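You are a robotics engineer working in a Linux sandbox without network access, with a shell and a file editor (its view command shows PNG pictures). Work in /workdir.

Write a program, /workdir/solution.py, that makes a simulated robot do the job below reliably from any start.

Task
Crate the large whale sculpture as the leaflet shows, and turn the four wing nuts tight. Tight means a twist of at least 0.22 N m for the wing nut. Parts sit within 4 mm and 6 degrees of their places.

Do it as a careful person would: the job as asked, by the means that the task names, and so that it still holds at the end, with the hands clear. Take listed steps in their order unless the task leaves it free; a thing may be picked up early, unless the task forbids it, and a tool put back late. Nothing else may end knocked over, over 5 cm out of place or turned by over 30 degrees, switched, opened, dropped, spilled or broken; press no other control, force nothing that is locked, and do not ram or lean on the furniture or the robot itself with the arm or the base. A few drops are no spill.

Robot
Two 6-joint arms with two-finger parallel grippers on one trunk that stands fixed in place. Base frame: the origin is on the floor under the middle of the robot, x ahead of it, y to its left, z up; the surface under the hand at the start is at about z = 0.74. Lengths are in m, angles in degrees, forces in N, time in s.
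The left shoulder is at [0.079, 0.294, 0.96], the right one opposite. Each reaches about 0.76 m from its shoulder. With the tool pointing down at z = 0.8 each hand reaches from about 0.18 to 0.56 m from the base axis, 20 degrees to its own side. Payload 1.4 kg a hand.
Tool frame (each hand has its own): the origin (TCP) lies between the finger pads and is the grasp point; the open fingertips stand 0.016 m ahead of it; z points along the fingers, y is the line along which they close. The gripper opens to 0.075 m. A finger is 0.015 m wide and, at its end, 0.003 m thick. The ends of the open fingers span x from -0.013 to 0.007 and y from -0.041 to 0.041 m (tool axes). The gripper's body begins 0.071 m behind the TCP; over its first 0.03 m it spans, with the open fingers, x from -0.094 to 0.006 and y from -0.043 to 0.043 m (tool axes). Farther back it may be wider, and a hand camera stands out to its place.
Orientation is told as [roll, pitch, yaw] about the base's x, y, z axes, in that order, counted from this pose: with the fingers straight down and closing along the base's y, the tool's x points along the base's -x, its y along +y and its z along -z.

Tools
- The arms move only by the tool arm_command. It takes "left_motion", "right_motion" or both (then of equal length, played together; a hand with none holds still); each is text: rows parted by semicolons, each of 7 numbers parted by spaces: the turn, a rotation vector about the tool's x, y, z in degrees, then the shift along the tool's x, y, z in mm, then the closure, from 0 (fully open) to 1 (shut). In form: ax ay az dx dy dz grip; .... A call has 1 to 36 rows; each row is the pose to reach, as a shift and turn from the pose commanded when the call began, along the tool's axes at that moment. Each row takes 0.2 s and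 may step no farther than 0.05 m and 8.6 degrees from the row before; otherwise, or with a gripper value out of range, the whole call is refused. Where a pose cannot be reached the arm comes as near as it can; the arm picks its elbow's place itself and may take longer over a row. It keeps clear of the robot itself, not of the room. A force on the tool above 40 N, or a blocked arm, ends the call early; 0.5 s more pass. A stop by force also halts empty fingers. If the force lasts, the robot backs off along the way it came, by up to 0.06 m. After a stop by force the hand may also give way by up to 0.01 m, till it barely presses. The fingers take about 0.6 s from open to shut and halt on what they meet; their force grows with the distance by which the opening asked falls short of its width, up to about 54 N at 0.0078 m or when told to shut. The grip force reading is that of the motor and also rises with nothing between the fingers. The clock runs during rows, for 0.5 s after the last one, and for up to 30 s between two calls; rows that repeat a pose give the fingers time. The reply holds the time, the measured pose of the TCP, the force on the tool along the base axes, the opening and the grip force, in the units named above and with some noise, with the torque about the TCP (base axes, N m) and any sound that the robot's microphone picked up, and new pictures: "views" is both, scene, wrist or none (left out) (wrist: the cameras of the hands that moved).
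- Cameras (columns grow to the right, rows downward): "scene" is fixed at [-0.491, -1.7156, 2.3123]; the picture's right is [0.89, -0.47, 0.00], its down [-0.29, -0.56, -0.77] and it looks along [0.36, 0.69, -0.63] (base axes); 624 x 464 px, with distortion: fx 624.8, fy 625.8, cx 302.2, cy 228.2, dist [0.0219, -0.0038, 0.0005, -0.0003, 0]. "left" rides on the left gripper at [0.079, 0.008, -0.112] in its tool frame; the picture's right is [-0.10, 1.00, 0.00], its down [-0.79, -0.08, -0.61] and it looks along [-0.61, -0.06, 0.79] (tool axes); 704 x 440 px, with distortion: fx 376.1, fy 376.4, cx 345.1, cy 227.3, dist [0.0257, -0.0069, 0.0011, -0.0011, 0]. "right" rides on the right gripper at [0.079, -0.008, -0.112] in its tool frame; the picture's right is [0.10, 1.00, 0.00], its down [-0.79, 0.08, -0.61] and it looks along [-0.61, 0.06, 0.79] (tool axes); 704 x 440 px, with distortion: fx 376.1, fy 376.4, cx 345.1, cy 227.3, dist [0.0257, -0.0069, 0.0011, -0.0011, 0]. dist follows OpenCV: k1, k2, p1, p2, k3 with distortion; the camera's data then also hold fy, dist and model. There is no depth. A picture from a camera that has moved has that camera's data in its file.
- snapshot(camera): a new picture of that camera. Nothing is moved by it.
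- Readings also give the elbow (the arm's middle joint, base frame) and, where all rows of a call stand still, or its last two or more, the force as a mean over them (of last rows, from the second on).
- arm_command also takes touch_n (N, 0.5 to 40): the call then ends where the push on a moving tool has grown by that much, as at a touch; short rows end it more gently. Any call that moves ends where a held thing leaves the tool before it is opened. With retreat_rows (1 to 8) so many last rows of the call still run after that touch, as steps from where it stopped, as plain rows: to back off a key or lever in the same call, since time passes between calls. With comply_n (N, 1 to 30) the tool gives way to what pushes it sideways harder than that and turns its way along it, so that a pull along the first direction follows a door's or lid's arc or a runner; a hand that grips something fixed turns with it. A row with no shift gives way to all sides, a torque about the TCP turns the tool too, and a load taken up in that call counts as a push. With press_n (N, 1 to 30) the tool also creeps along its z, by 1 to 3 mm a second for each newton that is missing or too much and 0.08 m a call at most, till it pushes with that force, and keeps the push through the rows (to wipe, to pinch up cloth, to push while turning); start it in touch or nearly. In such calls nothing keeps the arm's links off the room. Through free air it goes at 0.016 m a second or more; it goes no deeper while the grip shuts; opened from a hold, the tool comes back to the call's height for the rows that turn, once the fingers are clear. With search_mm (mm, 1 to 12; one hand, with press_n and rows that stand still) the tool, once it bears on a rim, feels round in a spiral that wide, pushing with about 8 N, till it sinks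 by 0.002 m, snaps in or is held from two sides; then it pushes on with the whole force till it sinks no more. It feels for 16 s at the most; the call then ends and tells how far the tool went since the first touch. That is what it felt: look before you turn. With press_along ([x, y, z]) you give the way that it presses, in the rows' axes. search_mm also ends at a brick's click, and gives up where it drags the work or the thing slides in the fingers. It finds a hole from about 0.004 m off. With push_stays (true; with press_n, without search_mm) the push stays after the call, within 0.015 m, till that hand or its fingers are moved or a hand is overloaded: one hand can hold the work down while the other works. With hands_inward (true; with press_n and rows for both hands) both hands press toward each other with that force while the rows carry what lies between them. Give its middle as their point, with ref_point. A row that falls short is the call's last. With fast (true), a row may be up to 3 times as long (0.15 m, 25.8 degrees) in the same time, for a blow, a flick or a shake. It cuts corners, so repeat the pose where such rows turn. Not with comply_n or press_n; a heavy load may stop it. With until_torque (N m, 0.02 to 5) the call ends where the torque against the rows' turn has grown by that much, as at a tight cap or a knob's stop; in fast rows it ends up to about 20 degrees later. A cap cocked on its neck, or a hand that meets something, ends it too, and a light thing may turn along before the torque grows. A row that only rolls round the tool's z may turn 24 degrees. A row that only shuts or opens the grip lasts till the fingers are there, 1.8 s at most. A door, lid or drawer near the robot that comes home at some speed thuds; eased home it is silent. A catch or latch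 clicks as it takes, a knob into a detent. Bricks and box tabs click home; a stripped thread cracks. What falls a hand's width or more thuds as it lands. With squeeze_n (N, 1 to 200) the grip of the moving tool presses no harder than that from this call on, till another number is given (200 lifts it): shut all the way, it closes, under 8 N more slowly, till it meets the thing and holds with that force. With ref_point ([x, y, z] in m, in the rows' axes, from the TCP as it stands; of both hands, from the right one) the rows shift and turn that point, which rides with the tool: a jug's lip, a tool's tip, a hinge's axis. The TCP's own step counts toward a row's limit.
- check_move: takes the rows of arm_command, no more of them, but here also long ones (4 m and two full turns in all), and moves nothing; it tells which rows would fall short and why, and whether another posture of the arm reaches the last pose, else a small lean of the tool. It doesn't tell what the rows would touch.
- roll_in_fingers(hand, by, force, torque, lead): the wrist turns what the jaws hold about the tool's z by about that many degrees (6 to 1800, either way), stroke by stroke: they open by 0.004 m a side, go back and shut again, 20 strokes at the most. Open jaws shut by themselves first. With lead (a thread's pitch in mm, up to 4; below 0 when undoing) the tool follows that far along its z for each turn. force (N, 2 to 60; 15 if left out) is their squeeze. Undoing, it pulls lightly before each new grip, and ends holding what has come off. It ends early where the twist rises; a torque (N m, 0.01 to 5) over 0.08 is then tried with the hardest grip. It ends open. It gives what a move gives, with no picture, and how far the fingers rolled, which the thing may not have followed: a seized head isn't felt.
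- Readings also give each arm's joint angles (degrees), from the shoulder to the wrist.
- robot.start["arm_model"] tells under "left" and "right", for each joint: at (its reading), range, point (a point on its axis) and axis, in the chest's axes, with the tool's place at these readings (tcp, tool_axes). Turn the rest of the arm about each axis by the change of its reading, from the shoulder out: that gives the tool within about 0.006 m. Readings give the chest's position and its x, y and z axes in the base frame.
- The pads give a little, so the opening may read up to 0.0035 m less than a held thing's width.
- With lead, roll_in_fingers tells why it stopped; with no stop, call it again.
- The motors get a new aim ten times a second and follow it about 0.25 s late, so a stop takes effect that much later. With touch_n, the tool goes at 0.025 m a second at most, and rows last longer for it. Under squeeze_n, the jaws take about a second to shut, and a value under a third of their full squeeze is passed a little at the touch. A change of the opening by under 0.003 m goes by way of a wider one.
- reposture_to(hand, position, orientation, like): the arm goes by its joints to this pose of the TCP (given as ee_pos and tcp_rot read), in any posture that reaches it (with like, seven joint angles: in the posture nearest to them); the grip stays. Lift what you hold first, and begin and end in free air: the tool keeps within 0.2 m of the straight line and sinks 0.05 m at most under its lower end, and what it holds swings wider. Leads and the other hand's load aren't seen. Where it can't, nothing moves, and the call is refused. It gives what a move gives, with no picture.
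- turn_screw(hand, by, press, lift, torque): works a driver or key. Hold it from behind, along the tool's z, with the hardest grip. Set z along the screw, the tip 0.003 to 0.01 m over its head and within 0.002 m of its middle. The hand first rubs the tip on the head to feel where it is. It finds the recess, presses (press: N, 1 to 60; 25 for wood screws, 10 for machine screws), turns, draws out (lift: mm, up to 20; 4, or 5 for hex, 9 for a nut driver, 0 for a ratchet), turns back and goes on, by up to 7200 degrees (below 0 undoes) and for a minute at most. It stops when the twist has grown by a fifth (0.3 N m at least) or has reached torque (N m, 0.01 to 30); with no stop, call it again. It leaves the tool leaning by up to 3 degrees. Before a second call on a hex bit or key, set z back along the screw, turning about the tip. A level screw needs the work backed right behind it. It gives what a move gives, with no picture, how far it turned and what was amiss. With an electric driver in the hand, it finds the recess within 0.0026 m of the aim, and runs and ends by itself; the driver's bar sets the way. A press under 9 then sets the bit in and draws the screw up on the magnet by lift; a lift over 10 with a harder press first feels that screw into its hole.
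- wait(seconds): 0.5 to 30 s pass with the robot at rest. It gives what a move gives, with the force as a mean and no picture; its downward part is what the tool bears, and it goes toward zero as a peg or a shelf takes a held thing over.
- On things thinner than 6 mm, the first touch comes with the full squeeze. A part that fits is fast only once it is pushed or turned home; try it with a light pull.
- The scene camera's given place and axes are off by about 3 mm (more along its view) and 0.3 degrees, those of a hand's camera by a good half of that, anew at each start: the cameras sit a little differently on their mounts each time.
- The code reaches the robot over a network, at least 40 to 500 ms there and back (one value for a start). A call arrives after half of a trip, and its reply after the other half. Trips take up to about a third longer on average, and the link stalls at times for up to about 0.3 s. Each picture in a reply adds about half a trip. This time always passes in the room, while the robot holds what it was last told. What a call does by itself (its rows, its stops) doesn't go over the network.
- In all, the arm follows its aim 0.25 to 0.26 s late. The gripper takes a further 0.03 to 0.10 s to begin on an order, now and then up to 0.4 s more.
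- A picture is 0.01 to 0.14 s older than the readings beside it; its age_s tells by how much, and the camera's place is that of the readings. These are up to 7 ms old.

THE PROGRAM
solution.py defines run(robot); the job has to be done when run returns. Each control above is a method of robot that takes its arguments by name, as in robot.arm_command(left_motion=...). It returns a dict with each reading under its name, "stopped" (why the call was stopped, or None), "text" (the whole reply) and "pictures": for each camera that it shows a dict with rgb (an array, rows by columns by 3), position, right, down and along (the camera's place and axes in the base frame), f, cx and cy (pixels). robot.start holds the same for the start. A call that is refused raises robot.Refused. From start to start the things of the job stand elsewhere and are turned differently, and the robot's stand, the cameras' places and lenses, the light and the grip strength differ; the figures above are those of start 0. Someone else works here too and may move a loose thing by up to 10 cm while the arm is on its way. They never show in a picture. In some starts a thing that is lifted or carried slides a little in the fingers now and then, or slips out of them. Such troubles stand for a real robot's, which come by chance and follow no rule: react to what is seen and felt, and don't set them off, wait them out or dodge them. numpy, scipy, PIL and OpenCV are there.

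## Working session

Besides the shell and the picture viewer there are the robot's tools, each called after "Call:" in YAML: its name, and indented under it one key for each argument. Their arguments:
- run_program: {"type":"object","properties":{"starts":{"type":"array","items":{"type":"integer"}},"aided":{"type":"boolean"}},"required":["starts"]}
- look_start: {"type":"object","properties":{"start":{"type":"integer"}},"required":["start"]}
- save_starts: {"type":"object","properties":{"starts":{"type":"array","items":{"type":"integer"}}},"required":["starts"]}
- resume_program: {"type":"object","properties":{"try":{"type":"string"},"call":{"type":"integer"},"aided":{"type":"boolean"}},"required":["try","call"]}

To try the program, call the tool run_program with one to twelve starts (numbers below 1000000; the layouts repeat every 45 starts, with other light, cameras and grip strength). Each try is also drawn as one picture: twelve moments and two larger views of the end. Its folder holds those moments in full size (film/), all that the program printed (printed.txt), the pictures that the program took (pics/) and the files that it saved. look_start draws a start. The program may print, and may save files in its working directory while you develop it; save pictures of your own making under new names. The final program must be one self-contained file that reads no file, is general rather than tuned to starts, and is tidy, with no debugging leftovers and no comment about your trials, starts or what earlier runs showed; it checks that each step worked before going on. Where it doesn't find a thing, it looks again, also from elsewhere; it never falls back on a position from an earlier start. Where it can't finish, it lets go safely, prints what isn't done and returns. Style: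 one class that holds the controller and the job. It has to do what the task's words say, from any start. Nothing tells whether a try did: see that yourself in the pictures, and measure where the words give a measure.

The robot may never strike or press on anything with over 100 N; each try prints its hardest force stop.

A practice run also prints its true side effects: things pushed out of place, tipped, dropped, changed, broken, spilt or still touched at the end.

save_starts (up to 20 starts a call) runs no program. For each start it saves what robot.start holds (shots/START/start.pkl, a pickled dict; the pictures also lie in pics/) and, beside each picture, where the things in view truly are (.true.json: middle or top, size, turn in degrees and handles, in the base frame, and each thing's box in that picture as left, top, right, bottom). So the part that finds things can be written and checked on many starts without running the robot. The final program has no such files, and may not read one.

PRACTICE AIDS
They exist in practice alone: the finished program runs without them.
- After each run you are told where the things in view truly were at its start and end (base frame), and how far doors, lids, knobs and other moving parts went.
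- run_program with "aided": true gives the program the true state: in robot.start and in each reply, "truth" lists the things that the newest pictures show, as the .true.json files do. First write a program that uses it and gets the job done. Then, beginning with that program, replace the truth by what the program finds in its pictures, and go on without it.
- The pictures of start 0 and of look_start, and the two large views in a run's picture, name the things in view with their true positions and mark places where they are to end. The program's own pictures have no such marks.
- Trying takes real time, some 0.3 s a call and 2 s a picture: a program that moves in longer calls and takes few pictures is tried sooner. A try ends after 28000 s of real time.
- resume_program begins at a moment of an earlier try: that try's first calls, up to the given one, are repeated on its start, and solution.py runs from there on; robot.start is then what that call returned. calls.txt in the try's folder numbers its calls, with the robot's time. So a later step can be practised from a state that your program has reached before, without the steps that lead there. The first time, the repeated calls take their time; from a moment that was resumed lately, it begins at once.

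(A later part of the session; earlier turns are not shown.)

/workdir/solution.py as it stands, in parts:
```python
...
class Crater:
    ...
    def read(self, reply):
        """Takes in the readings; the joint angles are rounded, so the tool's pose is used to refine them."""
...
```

View /workdir/tmp/b.png

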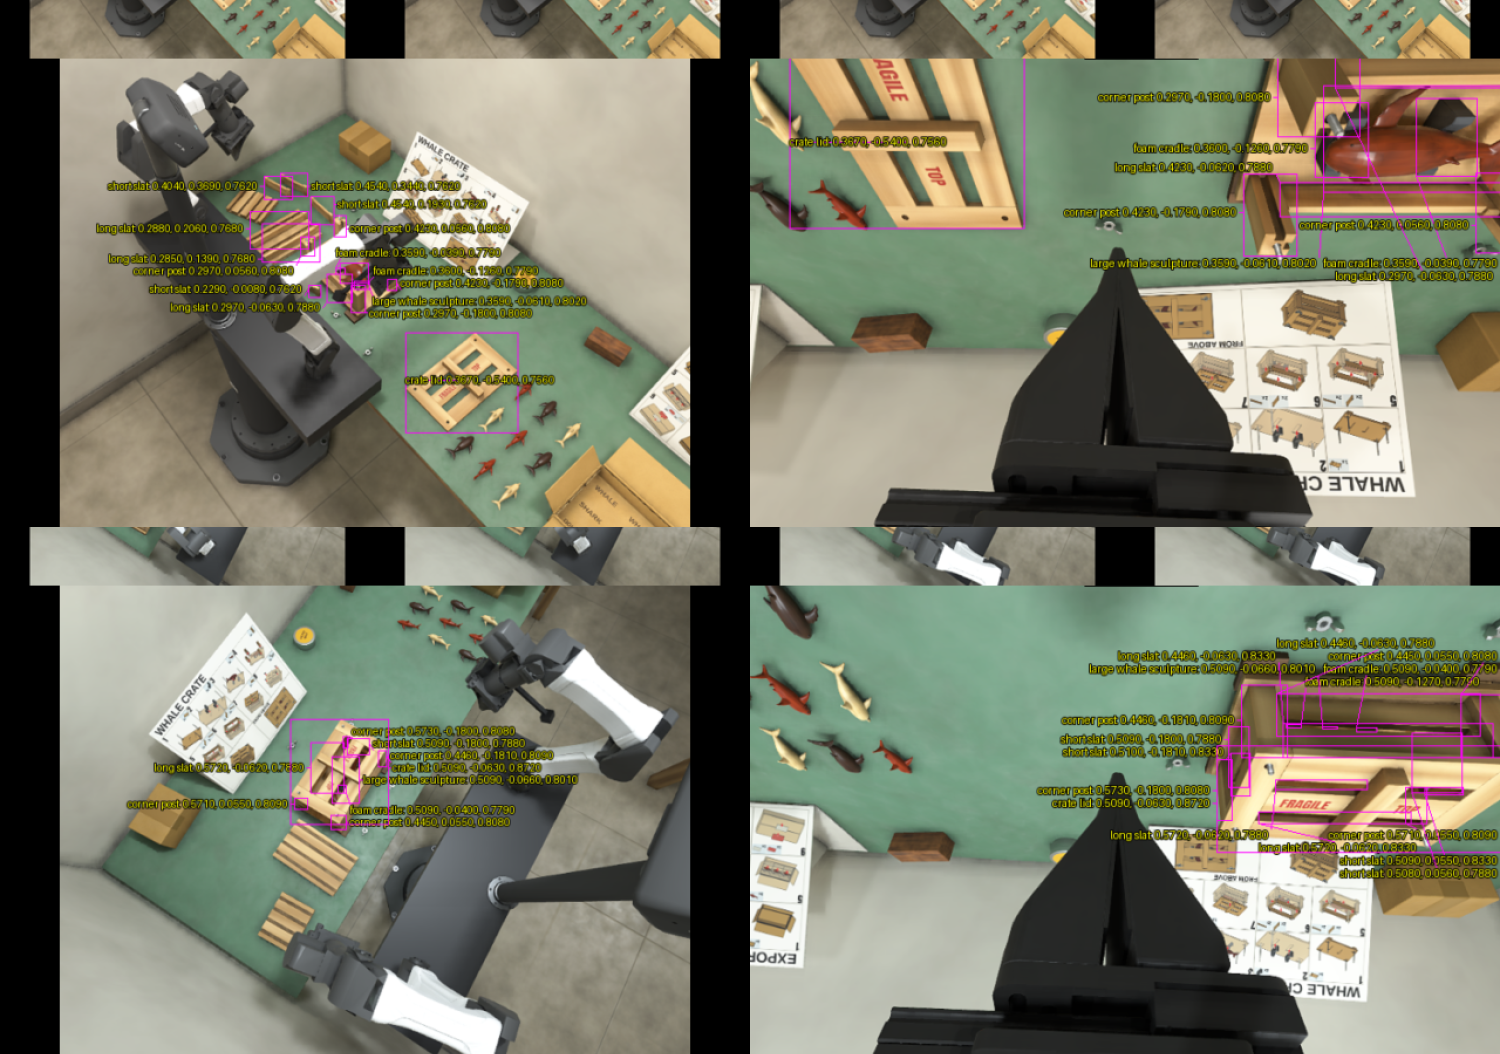

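```bash
cd /workdir && python build.py final && wc -l solution.py && python -c "import ast;ast.parse(open('solution.py').read())" && grep -n "note\b\|WALL\|truth\|open(" solution.py | head; nproc; for n in 226 227 228 230 231 232 233 234 235 236; do echo "== $n"; grep -h "tight\|twist" runs/044_start$n/trace.txt | tail -8 | cut -c1-160; done
```

```text
2771 solution.py
2
== 226
[789 1842] twist 0.7 28 0.00 [-0.7  0.4 -1.5] [-0.3  0.6 -0.4] F [-2. -1.  1.] w 14.0
[790 1844] twist 0.7 33 -0.01 [-0.1 -0.  -1.5] [ 0.1  0.7 -0.2] F [-3. -2. -0.] w 14.0
[792 1848] twist 0.2 0 -0.09 [-2.4  0.   0.6] [-0.1 -0.1  0. ] F [-1. -0.  0.] w 13.8
[793 1850] twist 0.2 7 -0.01 [-1.2 -0.4 -0.2] [-0.4 -0.5 -0.5] F [ 1.  1. -0.] w 13.8
[794 1852] twist 0.2 14 0.04 [-1.7  0.3  0. ] [-0.6 -0.  -0.8] F [2. 1. 1.] w 13.8
[795 1853] twist 0.2 21 0.44 [-0.8  1.2 -0.1] [-1.1 -0.  -3. ] F [-4. -4. -1.] w 13.9
[797 1856] twist 0.2 22 0.44 [-1.   0.6 -0.2] [-1.   0.  -3.2] F [-1. -3. -1.] w 13.9
[801 1862] tight [ 62.9 118.3  99.8] F [ 0.  0. -1.] w 51.6
== 227
[899 1917] twist 0.5 7 0.04 [-0.6  1.1 -0.2] [-0.1 -0.2 -0.1] F [-4. -2.  0.] w 13.8
[900 1918] twist 0.5 14 0.02 [ 0.1  0.5 -0.1] [ 0.1 -0.  -0.3] F [-2. -1.  0.] w 13.8
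[901 1920] twist 0.5 21 -0.01 [ 0.2 -0.2 -0.1] [ 0.4  0.1 -0.6] F [-3.  0.  0.] w 13.8
[902 1921] twist 0.5 28 0.04 [-0.7 -0.7 -0.1] [ 0.4 -0.3 -0.9] F [1. 0. 0.] w 13.8
[903 1922] twist 0.5 33 0.30 [-1.1 -0.5 -0.1] [ 0.1 -0.8 -2.6] F [ 2. -1.  0.] w 13.8
[905 1927] twist 0.0 0 0.29 [-2.6  0.   0.2] [-0.6 -0.  -1.9] F [0. 0. 0.] w 13.9
[906 1928] twist 0.0 1 0.59 [-2.5  0.4  0.4] [-0.5 -0.1 -3.4] F [-5. -1. -1.] w 13.9
[910 1932] tight [ -63.1 -118.   101. ] F [ 0.  0. -1.] w 52.2
== 228
[774 1690] twist 0.5 7 0.01 [-1.1 -0.1  0.2] [ 0.3 -0.1 -0.7] F [ 0. -1. -0.] w 13.9
[775 1691] twist 0.5 14 -0.02 [-1.5  0.8  0.3] [ 0.2 -0.3 -0.9] F [-0. -1. -0.] w 13.9
[776 1693] twist 0.5 21 -0.03 [-0.9  1.   0.5] [ 0.2 -0.1 -0.8] F [-2. -1.  0.] w 13.9
[777 1694] twist 0.5 28 0.28 [-0.9  0.8  0.4] [ 0.2 -0.5 -2.5] F [ 3.  2. -0.] w 13.9
[778 1696] twist 0.5 29 0.27 [-0.8  0.7  0.5] [ 0.1 -0.6 -2.9] F [3. 2. 0.] w 13.9
[779 1697] twist 0.5 30 0.36 [-0.6  0.7  0.5] [ 0.2 -0.7 -3.6] F [ 3.  2. -0.] w 13.9
[780 1698] twist 0.5 31 0.46 [-0.6  0.7  0.6] [-0.  -1.  -3.6] F [3. 4. 0.] w 14.0
[784 1703] tight [-63.  118.4 100.7] F [-0.  0. -1.] w 51.8
== 230
[873 2190] twist 0.6 0 -0.06 [-1.  -0.2  1. ] [-0.2 -0.3 -0.2] F [-2.  3. -0.] w 13.9
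[874 2192] twist 0.6 7 -0.03 [-0.3  0.2  0.5] [-0.7 -0.2  0. ] F [ 1. -1.  0.] w 13.9
[875 2194] twist 0.6 14 -0.03 [-0.2  0.8  0.3] [-0.6  0.5 -0.2] F [ 3. -1. -0.] w 13.9
[876 2196] twist 0.6 21 -0.00 [0.3 0.6 0.5] [-0.5  0.4 -0.2] F [-1.  2.  0.] w 13.9
[877 2198] twist 0.6 28 0.34 [ 1.1  0.8 -0.3] [-0.5  0.8 -2.2] F [-4.  1.  0.] w 14.0
[878 2199] twist 0.6 29 0.32 [ 1.   0.7 -0.4] [-0.4  1.1 -2.5] F [-3.  0.  0.] w 13.7
[879 2201] twist 0.6 30 0.40 [ 0.9  0.7 -0.5] [-0.3  0.8 -2.7] F [ 0. -1.  0.] w 13.7
[883 2207] tight [ 62.9 118.  100.2] F [-2.  1. -1.] w 52.1
== 231
[898 1752] twist 1.5 0 -0.11 [ 3.9 -0.2 -2.2] [0.  0.3 0.3] F [-2. -1. -0.] w 14.2
[899 1753] twist 1.5 11 -0.05 [ 3.4  1.9 -1.6] [-0.3  0.6 -0.4] F [5. 2. 2.] w 13.8
[900 1755] twist 1.5 22 -0.07 [ 5.   0.6 -1.5] [-0.   0.9 -0.7] F [2. 1. 3.] w 13.8
[901 1757] twist 1.5 33 0.04 [ 4.4  0.2 -0.9] [-0.1  0.7 -0.7] F [-3. -1.  0.] w 13.8
[904 1761] twist 1.1 0 -0.05 [0.5 1.2 0.7] [ 0.1 -0.1 -0.1] F [3. 1. 1.] w 13.8
[905 1763] twist 1.1 11 0.01 [1.4 2.2 0.5] [-0.2  0.5 -0.7] F [ 1. -0.  1.] w 13.8
[906 1764] twist 1.1 22 0.57 [3.2 0.6 0.4] [-0.1  0.5 -5. ] F [ 0. -1.  1.] w 13.9
[910 1769] tight [ -63.1 -117.9  101.5] F [-0. -0. -1.] w 51.8
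== 232
[784 1778] twist 0.1 14 0.02 [-0.8  0.5  0.5] [-0.1  0.  -0.6] F [-5.  1.  0.] w 14.1
[785 1780] twist 0.1 21 -0.03 [-0.8  0.2  0.6] [ 0.2  0.  -0.2] F [-0. -0.  1.] w 14.0
[786 1782] twist 0.1 28 -0.04 [-1.  -0.3  0.4] [ 0.3 -0.3 -0.4] F [ 2. -1.  1.] w 14.0
[787 1783] twist 0.1 33 -0.07 [-1.1 -0.1  0.8] [ 0.2 -0.4 -0.3] F [ 1. -2.  0.] w 14.0
[789 1788] twist 0.0 0 -0.01 [0.7 1.1 0.7] [-0.  -0.2  0.1] F [ 0.  0. -0.] w 14.2
[790 1790] twist 0.0 7 0.05 [-0.   0.4  0.8] [-0.2 -0.  -0.2] F [-3.  1. -0.] w 14.1
[791 1791] twist 0.0 14 0.44 [-1.2  0.8  0.8] [-0.2  0.3 -3.4] F [-3.  1.  0.] w 14.2
[795 1796] tight [-62.9 118.  100. ] F [ 1. -0. -1.] w 52.1
== 233
[758 1635] twist 1.0 33 -0.04 [0.4 0.3 0.1] [ 0.1 -0.3 -0.7] F [ 2. -2.  0.] w 14.1
[761 1640] twist 0.2 0 -0.06 [-0.6  0.4  0.3] [ 0.  -0.2 -0.2] F [1. 0. 0.] w 13.8
[762 1642] twist 0.2 7 -0.02 [-0.7  0.5  0.2] [-0.1  0.  -0.4] F [-2.  1. -0.] w 13.8
[763 1644] twist 0.2 14 0.01 [-0.5  0.4  0.2] [ 0.2  0.3 -0.4] F [-3.  1. -0.] w 13.7
[764 1645] twist 0.2 21 0.08 [-0.3  0.1  0.3] [ 0.4  0.  -1.3] F [-1. -1.  0.] w 13.7
[765 1647] twist 0.2 28 0.39 [-0.6 -0.4  0.4] [ 0.3 -0.4 -3.7] F [ 2. -2.  0.] w 13.8
[766 1648] twist 0.2 29 0.48 [-0.4 -0.2  0.5] [ 0.5 -0.6 -4.1] F [ 3. -2.  0.] w 13.8
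[770 1653] tight [-63.  118.2  99.9] F [ 0.  0. -1.] w 52.1
== 234
[788 1701] twist 1.8 33 0.02 [ 0.7 -1.1 -0.7] [ 0.4 -0.1 -0.6] F [1. 0. 0.] w 13.9
[791 1707] twist 1.4 0 -0.02 [ 0.6  0.5 -0.1] [ 0.2 -0.2 -0. ] F [1. 1. 0.] w 13.7
[792 1709] twist 1.4 11 0.02 [0.3 0.9 0.4] [ 0.1  0.4 -0.4] F [-2. -1. -0.] w 13.7
[793 1711] twist 1.4 22 0.00 [ 1.  -0.1  0.3] [ 0.5  0.3 -0.4] F [-2. -2.  1.] w 13.6
[794 1712] twist 1.4 33 -0.02 [-0.4 -0.9  0.3] [ 0.4 -0.2 -0.6] F [4. 1. 1.] w 13.6
[796 1717] twist 0.9 0 0.00 [-0.1  1.  -0.1] [ 0.2 -0.3 -0.2] F [1. 1. 0.] w 13.8
[797 1718] twist 0.9 11 0.65 [-1.   1.   0.3] [-0.   0.3 -5.2] F [-2. -2.  0.] w 14.0
[801 1724] tight [ -63.4 -117.9  101. ] F [ 0. -0. -1.] w 52.1
== 235
[923 1890] twist 0.8 28 -0.00 [ 1.3 -0.3 -0.2] [ 0.2  0.2 -0.6] F [ 2. -1.  0.] w 13.6
[924 1891] twist 0.8 33 -0.01 [ 0.6 -0.7 -0.2] [ 0.1  0.2 -0.7] F [5. 1. 0.] w 13.6
[926 1895] twist 0.3 0 -0.02 [1.2 0.1 0.8] [ 0.2 -0.1 -0.2] F [ 4. -0. -0.] w 13.9
[927 1897] twist 0.3 7 0.02 [1.4 0.2 1.3] [-0.2  0.3 -0.3] F [-3. -0. -0.] w 13.9
[928 1898] twist 0.3 14 0.02 [ 1.6 -0.3  1.2] [ 0.   0.4 -0.8] F [ 1. -0. -0.] w 13.8
[929 1900] twist 0.3 21 0.36 [ 1.5 -0.7  1.2] [ 0.5  0.7 -3.5] F [-3. -1. -0.] w 14.0
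[930 1900] twist 0.3 22 0.42 [ 1.4 -0.6  0.8] [ 0.6  0.4 -4.1] F [ 4. -1.  0.] w 14.0
[934 1905] tight [  62.9 -118.1  100.3] F [-2. -0. -1.] w 52.1
== 236
[795 1642] twist 1.4 11 0.01 [1.5 1.  1.3] [-0.1  0.4 -0.2] F [-3.  2.  0.] w 14.1
[796 1643] twist 1.4 22 0.00 [2.8 0.9 0.9] [-0.2  0.4 -0.8] F [-2.  2.  0.] w 14.1
[797 1645] twist 1.4 33 0.01 [ 3.7 -0.1  0.9] [ 0.1  0.8 -0.8] F [ 1. -1.  1.] w 14.1
[799 1649] twist 0.9 0 -0.05 [1.7 0.3 0.5] [0.  0.1 0.1] F [ 2. -2. -0.] w 13.9
[800 1651] twist 0.9 11 0.02 [1.6 1.5 0.8] [-0.   0.3 -0.6] F [-1.  0. -0.] w 13.9
[801 1652] twist 0.9 22 -0.00 [3.5 1.2 0.1] [-0.   0.8 -0.7] F [ 2. -3. -0.] w 13.9
[802 1654] twist 0.9 33 0.51 [ 3.6 -0.8  0.4] [-0.2  0.4 -4.2] F [ 4. -5.  0.] w 14.0
[807 1659] tight [-63.1 118.1 100.2] F [-0.  0. -1.] w 52.0
```

```bash
cd /workdir && cat src/k_run.py && cat src/i_carry.py
```

```text
    # ------------------------------------------------------------ the job

    def shelves(self, area):
        """Where within an area something may come to lie: each place's corners and height."""
        places = [(area, TABLE * MM)]
        for thing in self.things:
            if thing.part.deck is not None and not thing.lost:
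                corners = apply(thing.T, np.vstack(thing.part.shape.corners))[:, :2]
                within = np.array([np.maximum(corners.min(0), area[0]), np.minimum(corners.max(0), area[1])])
                if (within[0] < within[1]).all():
                    places.append((within, thing.T[2, 3] + thing.part.deck * MM))
        return places

    def refind(self, thing, reaches=(0.14, 0.2, 0.3, 1.0, 1.0)):
        """Searches for a thing that is not where it was thought to be, near that place first. Gives the views that it took."""
        points, part = grid(self.bench, 15 * MM, (TABLE + 2) * MM), thing.part
        was, views = thing.T[:3, 3].copy(), []
        self.reset(thing, pose(-EZ), spread(1, 1))
        wishes = np.exp(-(norm(points[:, :2] - was[:2]) / 0.11) ** 2)
        for reach in reaches:
            self.keep_high(part is not self.kit.nut)
            views += [self.scan(points, wishes) for _ in range(2 if reach < 1 else 3)]
            targets = [self.inspect(views, [part], was, reach) for _ in range(0 if reach < 0.2 else 2)]
            self.keep_high(False)
            area = np.clip(was[:2] + [[-reach], [reach]], *self.bench + [[-0.015], [0.015]])
            found = [fit for rests in (part.rests[:1], part.rests[1:]) if rests
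                     for within, level in self.shelves(area) for fit in self.detect(views, part, rests, within, level=level)]
            for target in targets if len(part.grasps) else ():
                if all(fit.share < 0.85 for fit in found):
                    around = np.array([[-1], [1]]) * (0.6 * norm(part.shape.half) + 15 * MM)
                    found += self.detect(views, part, leaning(part), target[:2] + around)
            best = max(found, key=lambda fit: fit.merit, default=None)
            if best and (targets or best.share > 0.85):
                self.reset(thing, best.T, self.resting(best.T, 3, 2) + spread(1, 2) * (best.T[2, 2] < 0.999))
                thing.lost = False
                break
            wishes = wishes + 0.3 * (norm(points[:, :2] - was[:2]) < 1.5 * reach)
        return views

    def refind_rack(self, rack):
        """Finds a rack anew together with the slats in it; one that is not in its slot then counts as lost by itself."""
        slats, empty, was = [thing for thing in self.things if thing.rack is rack], rack.part, rack.T
        shape = rack_shape(2 * empty.shape.half[0] / MM, [slat.place for slat in slats])
        rack.part, rack.lost = make_part(empty.name, shape, "wood", period=360), True
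        for slat in slats:
            self.reset(slat, pose(-EZ), spread(1, 1))
        try:
            views = self.refind(rack, (0.14, 0.2))
        finally:
            self.reset(rack, was if rack.lost else rack.T, self.resting(was, 3, 2))
            rack.part, rack.lost = empty, False
            for slat in slats:
                self.reset(slat, rack.T @ slat.place, self.resting(rack.T, 3, 1))
        for slat in slats:
            fit = self.rate(views, [view.free for view in views], slat.part, slat.T, self.scenery(slat))
            slat.lost = fit.share < 0.6
            slat.rack = None if slat.lost else rack

    def free_hands(self):
        """Stands whatever a hand still holds on the bench."""
        for arm in self.arms:
            if arm.held:
                self.check_hold(arm, 1.5, 3.0)
                self.slide(arm, shifted(self.tool(arm), EZ * self.lift_of(arm.held)), 8 * MM)
                self.put_down(arm)

    def advance(self, seats):
        """One move toward finishing these seats."""
        part = seats[0].part
        self.keep_high(False)
        self.free_hands()
        for thing in self.things:
            if thing.lost and thing.rack:
                self.refind_rack(thing.rack)
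        for thing in [t for t in self.things if t.lost and (t.T[2, 3] > -0.5 or t.part is part)]:
            self.refind(thing)
            if thing.lost and thing.part is part:
                raise LookupError("a " + part.name + " cannot be found")
        loose_nuts = [seat for seat in seats if seat.thing and seat.part is self.kit.nut]
        if loose_nuts:
            return self.screw_down(loose_nuts[0])
        move = None if seats[0].foreseen else self.plan_ahead(seats)
        for seat in seats if move is None else ():
            seat.foreseen = True
        move = move or self.plan([seat for seat in seats if seat.part is part])
        if not np.isfinite(move.cost):
            for thing in self.of_kind(part):
                thing.lost = not thing.seat
            raise LookupError("no hand can bring a " + part.name + " to its place")
        self.carry(move)
        if move.seat and move.seat.thing:
            move.seat.done = part is not self.kit.nut
        if part is self.kit.cradle and all(seat.done for seat in self.steps["cradles"]):
            self.review(move.arm, self.steps["cradles"])

    def review(self, arm, seats):
        """Looks once more at parts that stand loose in their seats; a seat from which one has gone counts as empty again."""
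        view = self.look(arm, self.base)
        for seat in [seat for seat in seats if not self.track(view, seat.thing).found]:
            thing, seat.thing, seat.done = seat.thing, None, False
            thing.seat = None
            self.confirm(thing, seat, [arm])
            seat.done = seat.thing is not None

    def do_step(self, name):
        seats, troubles = self.steps[name], 0
        for _ in range(4 * len(seats) + 12):
            left = [seat for seat in seats if not seat.done]
            if not left:
                return
            try:
                self.advance(left)
            except (RuntimeError, LookupError, self.robot.Refused) as trouble:
                print(f"{name}: {trouble}")
                troubles += 4 if isinstance(trouble, LookupError) else 1
                if troubles > 11:
                    break
        raise RuntimeError(f"the {name} could not be put right")

    def do_job(self):
        try:
            self.survey()
            for name in self.steps:
                self.do_step(name)
        except (RuntimeError, LookupError, self.robot.Refused) as trouble:
            print("Giving up:", trouble)
        self.stand_clear()
        left = [name for name, seats in self.steps.items() if not all(seat.done for seat in seats)]
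        print("Not done: " + ", ".join(left) if left else "The whale is crated and the four wing nuts are tight.")

    def stand_clear(self):
        """Puts down what the hands hold and folds the arms away."""
        for action in (self.free_hands, lambda: self.park(self.left), lambda: self.park(self.right)):
            try:
                action()
            except (RuntimeError, self.robot.Refused) as trouble:
                print("Standing clear:", trouble)


def run(robot):
    Crater(robot).do_job()

    # ------------------------------------------------------------ picking up

    def loosen(self, thing, cov):
        """Widens the filter's doubt about a thing that may have moved."""
        self.P[thing.at:thing.at + 6, thing.at:thing.at + 6] += cov

    def slipping(self, thing, shift_mm, turn_deg):
        """The covariance of a held thing's sliding between the pads, which is mostly downward."""
        down = self.tool(thing.arm)[2, :3]
        axes = turn(EY * np.arctan2(down[0], down[2]))
        A = adjoint(inv(thing.T) @ pose(apply(thing.T, thing.pinch)))
        return A @ spread(np.array([0.4, 0.1, 1]) * shift_mm, np.array([0.1, 1, 0.1]) * turn_deg, axes) @ A.T

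    def look(self, arm, thing):
        """Takes a picture and corrects the filter by the base and by what is seated near the thing."""
        view = self.picture(arm)
        self.track(view, self.base)
        marks = [t for t in self.things if t.seat and among(t.part, (self.kit.post, self.kit.lid)) and t is not thing]
        for mark in sorted(marks, key=lambda t: norm(t.T[:3, 3] - self.where(thing)[:3, 3]))[:2]:
            self.track(view, mark)
        return view

    def masks_for(self, views, thing):
        """Brings the views' places up to date, and gives the part of each in which the thing may show."""
        for view in views:
            view.T = self.tool(view.arm) @ view.arm.mount
        return [view.free & 1 - self.cover(view, thing) for view in views]

    def search(self, views, thing, cov, guesses=(), likely=None):
        """Searches the views widely for a thing, round where it is thought to be and round other guesses; likely is a pose
        that stands unless another is clearly better. The filter follows the outcome; tells whether that is a sure find."""
        shape, others, fits = thing.part.shape, self.scenery(thing), []
        masks = self.masks_for(views, thing)

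        def fit_near(T, cov, searches):
            starts = [climb(lambda tries, blur: self.support(views, shape, tries, blur, masks), T, cov * size, blurs)[0]
                      for size, blurs in searches]
            found = [fit_shape(views, shape, T, cov, others, (3, 2, 2), start) for start in [T, *starts]]
            for fit in found:
                step = offset(T, fit.T)
                fit.merit = fit.share * fit.seen / (fit.seen + 10) - 0.005 * step @ np.linalg.solve(cov, step)
            return found

        if likely is not None:
            snug = spread(thing.part.snug[:3], thing.part.snug[3:])
            favourite = max(fit_near(likely, snug, [(1, (2, 1))]), key=lambda fit: fit.merit)
            favourite.merit += 0.1
            fits.append(favourite)
        cov = cov + spread(0.3, 0.1)
        for T in [self.where(thing), *guesses] if not fits or favourite.merit < 0.95 else ():
            fits += [fit for fit in fit_near(T, cov, ((0.2, (4, 2, 1)), (1, (8, 4, 2, 1)), (1, (4, 2, 1))))
                     if gaps_to(others, apply(fit.T, shape.edges[::2, :3]), 0.0, 1 * MM).min() > -2.2 * MM]
        best = max(fits, key=lambda fit: fit.merit, default=Record(share=0.0))
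        self.note(views[0].arm, "search %s" % ["%.2f/%.0f" % (f.share, f.seen) for f in fits[:1] + [best] if f.share], np.zeros(0))
        favoured = likely is not None and best is favourite
        if best.share < (0.52 if favoured else 0.6) or best.seen < 10:
            return False
        self.reset(thing, inv(self.tool(thing.arm)) @ best.T if thing.arm else best.T, snug if favoured else cov, thing.arm)
        return favoured or self.agree([self.track(view, thing, start=self.where(thing)) for view in views])

    @staticmethod
    def agree(fits):
        """Whether some view has found the thing and none that shows it well has failed to."""
        return any(fit.found for fit in fits) and all(fit.share > 0.68 or fit.seen < 25 for fit in fits)

    def check_bench(self, view, but):
        """Marks the loose things that ought to be in the view and are not."""
        for thing in self.things:
            if len(thing.part.grasps) and thing is not but and not thing.seat and not thing.arm:
                if norm(thing.T[:3, 3] - view.T[:3, 3]) < 0.35:
                    fit = self.track(view, thing)
                    thing.lost = not fit.found if fit.found or fit.seen > 40 and fit.share < 0.4 else thing.lost

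    def is_gone(self, view, thing):
        """Tracks a loose thing, and tells whether the view shows that it is no longer there."""
        fit = self.track(view, thing)
        bare = self.colours(view)["mat"][cells(view, project(view, apply(thing.T, thing.part.shape.core)))].mean() > 0.1
        rough_fit = thing.part is self.kit.whale and fit.share > 0.4 and not bare
        return not fit.found and not rough_fit and fit.seen > 12

    def approach(self, arm, goal, width):
        """The readings from which to come to a grasp: back along the fingers, and higher if that is not yet in the open."""
        rises = np.arange(0, 31, 5) * MM
        postures = self.readings_for(arm, shifted(goal @ pose(EZ * -STANDOFF), np.outer(rises, EZ)))
        gaps = self.clearance(arm, postures, width, self.obstacles(), beside=PARKED)
        usable = np.cumprod(np.isfinite(strain(postures, 0)) & (gaps > gaps[0] - 2 * MM) | (rises == 0))
        return postures[(usable * (1 + np.minimum(gaps, 10 * MM) - 0.05 * rises)).argmax()]

    def withdraw(self, arm, goal):
        """Leaves a grasp that came to nothing by the way that led to it."""
        self.slide(arm, goal @ pose(EZ * -STANDOFF), 10 * MM)
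        self.follow(arm, self.approach(arm, goal, arm.width), 10 * MM)

    def pick(self, move):
        """Comes to the thing in two looks, grips it and lifts it."""
        arm, thing, part = move.arm, move.thing, move.thing.part
        first = thing.T
        self.make_room(arm, self.readings_for(arm, np.array([shifted(first @ move.reach, EZ * up) for up in (0, move.lift)])))
        near = first @ move.reach @ pose(EZ * -STANDOFF)
        far = self.readings_for(arm, shifted(near @ pose(np.outer((-0.05, -0.025, 0), EZ)), EZ * 0.04))
        for q in far[np.isfinite(strain(far)) & (self.clearance(arm, far, OPEN, self.obstacles()) > 15 * MM)][:1]:
            self.travel(arm, q, OPEN)
            view = self.look(arm, thing)
            self.loosen(thing, self.resting(thing.T, 1, 1))
            thing.lost = self.is_gone(view, thing)
            self.check_bench(view, thing)
            if any(t.lost and norm(t.T[:3, 3] - first[:3, 3]) < 0.2 for t in self.things):
                raise RuntimeError("something near the " + part.name + " has moved")
        self.travel(arm, self.approach(arm, thing.T @ move.reach, move.opening), move.opening)
        view = self.look(arm, thing)
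        self.loosen(thing, self.resting(thing.T, 0.3, 0.3))
        thing.lost = self.is_gone(view, thing)
        if thing.lost:
            raise RuntimeError("the " + part.name + " is not where it was")
        goal = thing.T @ move.reach
        self.settle(arm, goal @ pose(EZ * -STANDOFF), 2.5 * MM, tries=1)
        if self.slide(arm, goal, 10 * MM) not in (None, FELL_SHORT) or self.settle(arm, goal, 0.8 * MM, tries=2) > 5 * MM:
            self.withdraw(arm, goal)
            thing.lost = True
            raise RuntimeError("the hand met something on its way to the " + part.name)
        seen = inv(self.tool(arm)) @ thing.T
        self.set_opening(arm, 0.0)
        if arm.width < 0.75 * part.widths[move.grasp] - 2 * MM:
            self.set_opening(arm, move.opening)
            self.withdraw(arm, goal)
            thing.lost = True
            raise RuntimeError("the fingers did not get hold of the " + part.name)
        self.claim(arm, thing, move.grasp)
        self.slide(arm, shifted(self.tool(arm), EZ * move.lift), 12 * MM)
< truncated lines 273-406 >
... -sy * ROLL * share + end.lean * (1 - share)))
        T = shifted(T, corners[0] + np.c_[-sx * short, -sy * gaps[:, 0], heights[:, 0]] - apply(T, corners[0]))
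        mouth = self.in_mouth(self.true_seat(seat), seat, 0, 0)
        forces = np.insert(rows[:, 6:], 3, 0, 1).reshape(-1, 2, 3) * (sx, sy, -1) @ mouth[:3, :3].T
        return mouth @ T @ end.way, apply(mouth @ T, corners), forces

    def dip_corners(self, arm, seat, end):
        """The corners by which the arm can bring its part into the seat, the handiest first."""
        corners, costs = [(sx, sy) for sx in (1, -1) for sy in (1, -1) if sy * end.lean <= 0], []
        for corner in corners:
            poses, points, _ = self.dip_rows(seat, end, corner)
            postures = self.readings_for(arm, self.tool_for(arm, poses[:-3:3]))
            gap = self.clearance(arm, postures, arm.width, self.obstacles(), beside=PARKED).min()
            lever = norm(points[0, 0] - apply(poses[0], arm.held.pinch))
            costs.append(strain(postures, -90).max() + max(6 - gap / MM, 0) / 3 + 5 * lever)
        return [corners[k] for k in np.argsort(costs) if costs[k] < min(costs) + 1.5]

    def dip(self, arm, seat, end, cameras, corners):
        """Feeds a flat part into its seat. The joints stick and slip by more than its play, so it is tipped, set in by one
        corner and pushed against the seat's walls, and only then righted."""
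        thing, depth = arm.held, min(0.66 * seat.rise, 6 * MM)
        for attempt in range(6):
            poses, points, forces = self.dip_rows(seat, end, corners[attempt % len(corners)])
            if attempt:
                self.lift_out(arm, seat, end.way)
                self.slide(arm, self.tool_for(arm, shifted(poses[0], EZ * 4 * MM)), 8 * MM)
                self.check_hold(arm, 0.5, 1.0, cameras)
            levers = norm((points - apply(poses, thing.pinch)[:, None]) * (1, 1, 0))
            forces[..., 2] *= np.minimum(1, 0.09 / levers)
            self.bear(arm, poses, points, forces)
            felt = self.misses(thing, seat, end.way)
            self.note(arm, "felt", felt)
            self.check_hold(arm, 0.5, 1.0, cameras)
            miss = self.misses(thing, seat, end.way)
            self.note(arm, "dip %s" % (corners[attempt % len(corners)],), miss)
            wedged = seat.part is self.kit.cradle and (felt + miss)[:, 2].max() < -1.6 * MM
            if (wedged or (miss[:, 2] < -depth).all()) and (np.abs(miss[:, :2]) < 3.5 * MM).all():
                return
        raise RuntimeError("the " + thing.part.name + " does not go into its place")

    def peck(self, arm, seat, way, cameras):
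        """Sets a part lightly on its rods, again and again and round about the aim, till it goes on."""
        thing, lead, mouth, nut = arm.held, np.zeros(3), self.in_mouth(seat.T, seat, 0, 0), seat.part is self.kit.nut
        shares, sunk = np.array([0, 0, 0.2, 0.4, 0.6, 0.75, 0.9, 1, 1]), -2 * MM
        for attempt in range(25):
            miss = self.misses(thing, seat, way)
            self.note(arm, "peck", miss)
            centred = np.abs(miss[:, :2]).max() < (5 if nut else 3) * MM - 0.3 * miss[:, 2].max()
            if attempt and centred and (miss[:, 2] < sunk).all() and (not nut or self.is_caught(arm)):
                return
            if attempt and nut:
                sunk = np.clip(miss[:, 2].mean() - 3.3 * MM, sunk, 0.5 * MM)
            miss = self.misses(thing, seat, way)
            if not attempt or np.abs(miss[:, :2]).max() > 7 * MM:
                if attempt:
                    self.lift_out(arm, seat, way)
                self.slide(arm, self.tool_for(arm, shifted(mouth @ way, EZ * 5 * MM)), 6 * MM)
                self.check_hold(arm, 0.15, 0.15, cameras)
                miss = self.misses(thing, seat, way)
            aside = turn(EZ * 2.4 * attempt) @ EX * 0.3 * MM * np.sqrt(max(attempt - 2, 0) % 14)
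            poses = mouth @ pose(aside + lead + np.outer(4 - 7 * shares, EZ) * MM) @ way
            poses[0] = shifted(self.where(thing), EZ * max(3 * MM - miss[:, 2].min(), 0))
            self.bear_down(arm, poses, np.clip(2.5 * shares - 1.5, 0, 1) * 3)
            if self.misses(thing, seat, way)[:, 2].mean() < -1.5 * MM or attempt % 3 == 2:
                self.check_hold(arm, 0.5, 1.0, cameras)
            astray = np.clip(self.misses(thing, seat, way).mean(0) - aside, -2.5 * MM, 2.5 * MM)
            lead = np.clip(lead - 0.35 * astray * (1, 1, 0), -3 * MM, 3 * MM)
        raise RuntimeError("the " + thing.part.name + " does not go into its place")

    def is_caught(self, arm):
        """Whether the held thing has gone on a rod: the arm then cannot swing it aside."""
        before = self.where(arm.held)[:3, 3]
        swing = np.eye(6)[0] * 14 * MM / norm((before - self.frames(arm)[0][:3, 3])[:2])
        swing *= (1, -1)[self.clearance(arm, arm.q + np.outer((1, -1), swing), arm.width, self.obstacles()).argmax()]
        self.drive(arm, arm.q + np.outer((0, 0.3, 0.6, 1, 1), swing), push=np.r_[-1.0 * EZ, 0, 0, 0])
        self.note(arm, "swing", (self.where(arm.held)[:3, 3] - before)[None])
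        return norm((self.where(arm.held)[:3, 3] - before)[:2]) < 4.5 * MM

    def note(self, *arguments):
        pass

    def let_go(self, arm, play=0.7 * PLAY):
        """Opens the fingers a little and draws them back."""
        self.set_opening(arm, arm.held.width + play)
        self.drop_claim(arm)
        self.back_off(arm)

    def back_off(self, arm, far=STANDOFF):
        path = self.line(arm, self.tool(arm) @ pose(EZ * -far))
        self.follow(arm, path, 10 * MM)
        self.arrive(arm, path[-1])

    def put_in(self, arm, seat, end):
        """Carries the held thing to its seat and lets it go there."""
        thing = arm.held
        way = end.way @ about(2, yaw_of(thing.grasp @ thing.T) * (seat.part is self.kit.nut))
        corners = self.dip_corners(arm, seat, end) if self.is_slat(seat.part) or seat.part is self.kit.cradle else None
        entry = self.dip_rows(seat, end, corners[0])[0][0] if corners else shifted(seat.T @ way, EZ * (seat.rise + 6 * MM))
        hover = self.tool_for(arm, shifted(entry, EZ * 6 * MM))
        low = self.tool_for(arm, self.in_mouth(seat.T, seat, end.drop - seat.rise, end.lean) @ way)
        self.travel(arm, self.readings_for(arm, hover))
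        tipped = [self.tool_for(arm, self.dip_rows(seat, end, corner)[0][1]) for corner in corners or ()]
        tools = np.array([low, low @ pose(EZ * -STANDOFF), *tipped, hover])
        cameras = self.post_helper(arm, shifted(seat.T @ way, EZ * seat.rise), tools)
        self.check_hold(arm, 1.5, 3.0, cameras)
        if seat.part is self.kit.whale:
            self.slide(arm, self.tool_for(arm, shifted(seat.T, EZ * 6 * MM)), 6 * MM)
            self.check_hold(arm, 0.3, 0.5, cameras)
        elif corners:
            self.dip(arm, seat, end, cameras, corners)
        else:
            self.peck(arm, seat, way, cameras)
        self.lower(arm, seat, end, way, cameras)
        if seat.part is self.kit.nut:
            return self.start_thread(arm, seat, way)
        self.let_go(arm)
        self.confirm(thing, seat, cameras)
        for _ in range(5):
            if self.is_stuck(thing, seat):
                self.confirm(thing, seat, [self.tamp(thing, seat)])

    def lower(self, arm, seat, end, way, cameras):
        """Takes the held thing down to where it is to be let go. A post may bind on its rod, so it goes in stages and is eased
        where it lags; if it keeps binding, it is left to slide home by itself."""
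        thing, middle, binds = arm.held, seat.part.shape.middle, 0

        def height():
            return (apply(self.where(thing), middle) - apply(seat.T, middle))[2]

        def go(heights, forces):
            poses = [self.in_mouth(self.true_seat(seat), seat, level - seat.rise, end.lean) @ way for level in heights]
            self.bear_down(arm, np.array(poses), forces)

        while seat.part is self.kit.post and (top := height()) > 22 * MM:
            go(top - np.array([4.5, 9, 13.5, 18, 18]) * MM, np.zeros(5))
            self.note(arm, "stage", np.array([top, height()]))
            if height() > top - 7 * MM:
                go(height() + np.array([-8, -3, 2, 2]) * MM, np.zeros(4))
                self.check_hold(arm, 0.5, 1.0, cameras)
                binds, shallow = binds + 1, height() > seat.rise - 8 * MM
                if binds > 3 and shallow:
                    raise RuntimeError("the post binds on its rod")
                if binds > 3:
                    return
                if shallow:
                    self.peck(arm, seat, way, cameras)
        heights = np.linspace(height(), end.drop, 2 + int(abs(height() - end.drop) / (5 * MM)))[1:]
        go(np.r_[heights, [end.drop] * 4], np.r_[0 * heights, 1.5, 3, 3, 0] * (end.drop == 0))
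        self.note(arm, "bottom", np.array([height() - end.drop]))

    def confirm(self, thing, seat, cameras):
        """Sees where a thing that was let go has come to rest, and counts its seat as filled if that is the place."""
        shape, slat = thing.part.shape, self.is_slat(thing.part)
        most = 18 if slat else 5 if thing.part is self.kit.cradle else 0
        heights = np.arange(0, apply(thing.T, shape.middle)[2] - apply(seat.T, shape.middle)[2] + 5 * MM, 2.5 * MM)
        pitches = pose(shape.middle) @ about(1, np.arange(-most, most + 1) * DEG) @ pose(-shape.middle)
        for other in self.of_kind(self.kit.post) if slat else ():
            self.loosen(other, spread(0.3, 0.5))
        for other in [None, *self.arms]:
            if other and not self.look_at(other, apply(seat.T, shape.middle + shape.half * CUBE), (0.25, 0.32, 0.4)):
                continue
            views = [self.look(camera, thing) for camera in ([other] if other else cameras)]
            place = self.true_seat(seat)
            hung = shifted(place @ pitches, np.outer(np.r_[0, heights], EZ)[:, None]).reshape(-1, 4, 4)
            hung = hung[varied(hung, -self.support(views, shape, hung, 2, self.masks_for(views, thing)), 3)]
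            thing.lost = not self.search(views, thing, spread(2.0, 3.0), hung, place)
            self.note(cameras[-1], "left", np.array([apply(thing.T, shape.middle) - apply(place, shape.middle), thing.T[2, :3] * MM / DEG]))
            if not thing.lost and self.sits(thing, seat):
                self.reset(thing, thing.T, spread(0.3, 0.3))
                thing.seat, seat.thing = seat, thing
                return
            if other and self.is_stuck(thing, seat):
                return

    def is_stuck(self, thing, seat):
        """Whether the thing is a slat that is in the grooves of its seat, but not down."""
        astray = apply(inv(seat.T) @ thing.T, thing.part.shape.middle)[:2]
        in_grooves = norm(astray) < 6 * MM and abs(thing.T[2, 1]) < 0.2
        return self.is_slat(thing.part) and in_grooves and not thing.lost and not thing.seat

    def tamp(self, thing, seat):
        """Presses with shut fingertips on the higher end of a stuck slat; gives the arm that did it."""
        shape = thing.part.shape
        points = apply(thing.T, shape.middle + (shape.half - (30 * MM, shape.half[1], 4.5 * MM)) * CUBE)
        top = points[points[:, 2].argmax()]
        depth = np.clip(top[2] - seat.T[2, 3] - 39.5 * MM, 0, 25 * MM)
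        turns = np.array([tool_turn(heading, tilt, yaw) for heading in range(-90, 91, 15) for tilt in range(5, 46, 10)
                          for yaw in range(-120, 121, 30)])
        tips = apply(pose(R=turns), np.array([(x, y, 16) for x in (6.5, -5) for y in (3, -3)]) * MM)
        weights = np.exp(-tips[..., 2:] / (1.5 * MM))
        tools = pose(top - EZ * depth - (tips * weights).sum(1) / weights.sum(1), turns)
        table = self.make_table(thing, np.repeat([0, 1], len(tools)), np.tile(tools, (1, 2, 1, 1)), PLAY, depth + 14 * MM, 0.0, 4)
        cost, column, _ = self.cheapest([table])
        if not np.isfinite(cost):
            raise RuntimeError("no hand can press the stuck slat down")
        arm, goal = self.arms[column // len(tools)], table.tools[0, column]
        above = shifted(goal, EZ * (depth + 14 * MM))
        self.travel(arm, self.readings_for(arm, above), 0.0)
        self.look(arm, thing)
        self.settle(arm, above, 1 * MM, tries=2)
        poses = shifted(goal, np.outer(np.r_[np.linspace(depth + 10 * MM, 0, 8), 0, 0, 0], EZ))
        self.drive(arm, self.readings_for(arm, poses), push=np.outer(np.r_[np.zeros(8), 2, 4, 4], np.r_[-EZ, 0, 0, 0]))
        self.note(arm, "tamp", np.array([top, (self.tool(arm) - goal)[:3, 3]]))
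        self.slide(arm, above)
        return arm

    def sits(self, thing, seat):
        """Whether the thing is at the seat's place, in any of its poses that look alike."""
        part, T = thing.part, thing.T
        turned = min(norm(offset(seat.T @ twin, T)[3:]) for twin in part.twins)
        return norm(apply(T, part.shape.middle) - apply(seat.T, part.shape.middle)) < 3.2 * MM and turned < seat.slant

    def can_reach(self, arm, tool):
        q = self.readings_for(arm, tool)
        return np.isfinite(strain(q, -2)) and self.clearance(arm, q, arm.width, self.obstacles(), beside=PARKED) > -2 * MM

    def put_down(self, arm, spot=None):
        """Leaves the held thing on the bench: at this spot, if the way that it sits in the fingers allows that."""
        thing = arm.held
        if spot is None or not self.can_reach(arm, self.tool_for(arm, spot)):
            spot = self.spot_for(arm)
        self.travel(arm, self.readings_for(arm, self.tool_for(arm, shifted(spot, EZ * 18 * MM))))
        self.check_hold(arm, 1.5, 3.0)
        self.bear_down(arm, shifted(spot, np.outer((14, 9, 5, 2, 0, 0, 0, 0, 0), EZ) * MM), (0, 0, 0, 0, 0.5, 1.5, 2, 2, 0.5))
        self.note(arm, "down", offset(spot, self.where(thing)).reshape(2, 3) * [[1], [MM / DEG]])
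        self.let_go(arm, PLAY * (2 if self.clearance(arm, arm.q, thing.width + 2 * PLAY, self.obstacles()) > 1 * MM else 1))
        self.reset(thing, pose((*thing.T[:2, 3], spot[2, 3]), spot[:3, :3]), self.resting(spot, 2, 2))
        thing.lost = self.is_gone(self.look(arm, thing), thing)
        thing.stopovers += 1

    def carry(self, move):
        """Makes a move; if it fails, its grasp and those like it are less welcome from then on."""
        arm, grasps = move.arm, move.thing.part.grasps
        try:
            self.pick(move)
            if move.meeting is not None:
                self.hand_over(arm, move.meeting, move.second)
                arm = self.other(arm)
            if move.seat:
                self.put_in(arm, move.seat, move.end)
            else:
                self.put_down(arm, move.spot)
        except RuntimeError:
            apart = norm(offset(grasps[move.grasp], grasps) / np.repeat([0.03, 25 * DEG], 3))
            move.thing.grudges.reshape(2, -1)[int(move.arm is self.right)] += 4 * np.exp(-apart ** 2)
            raise
```

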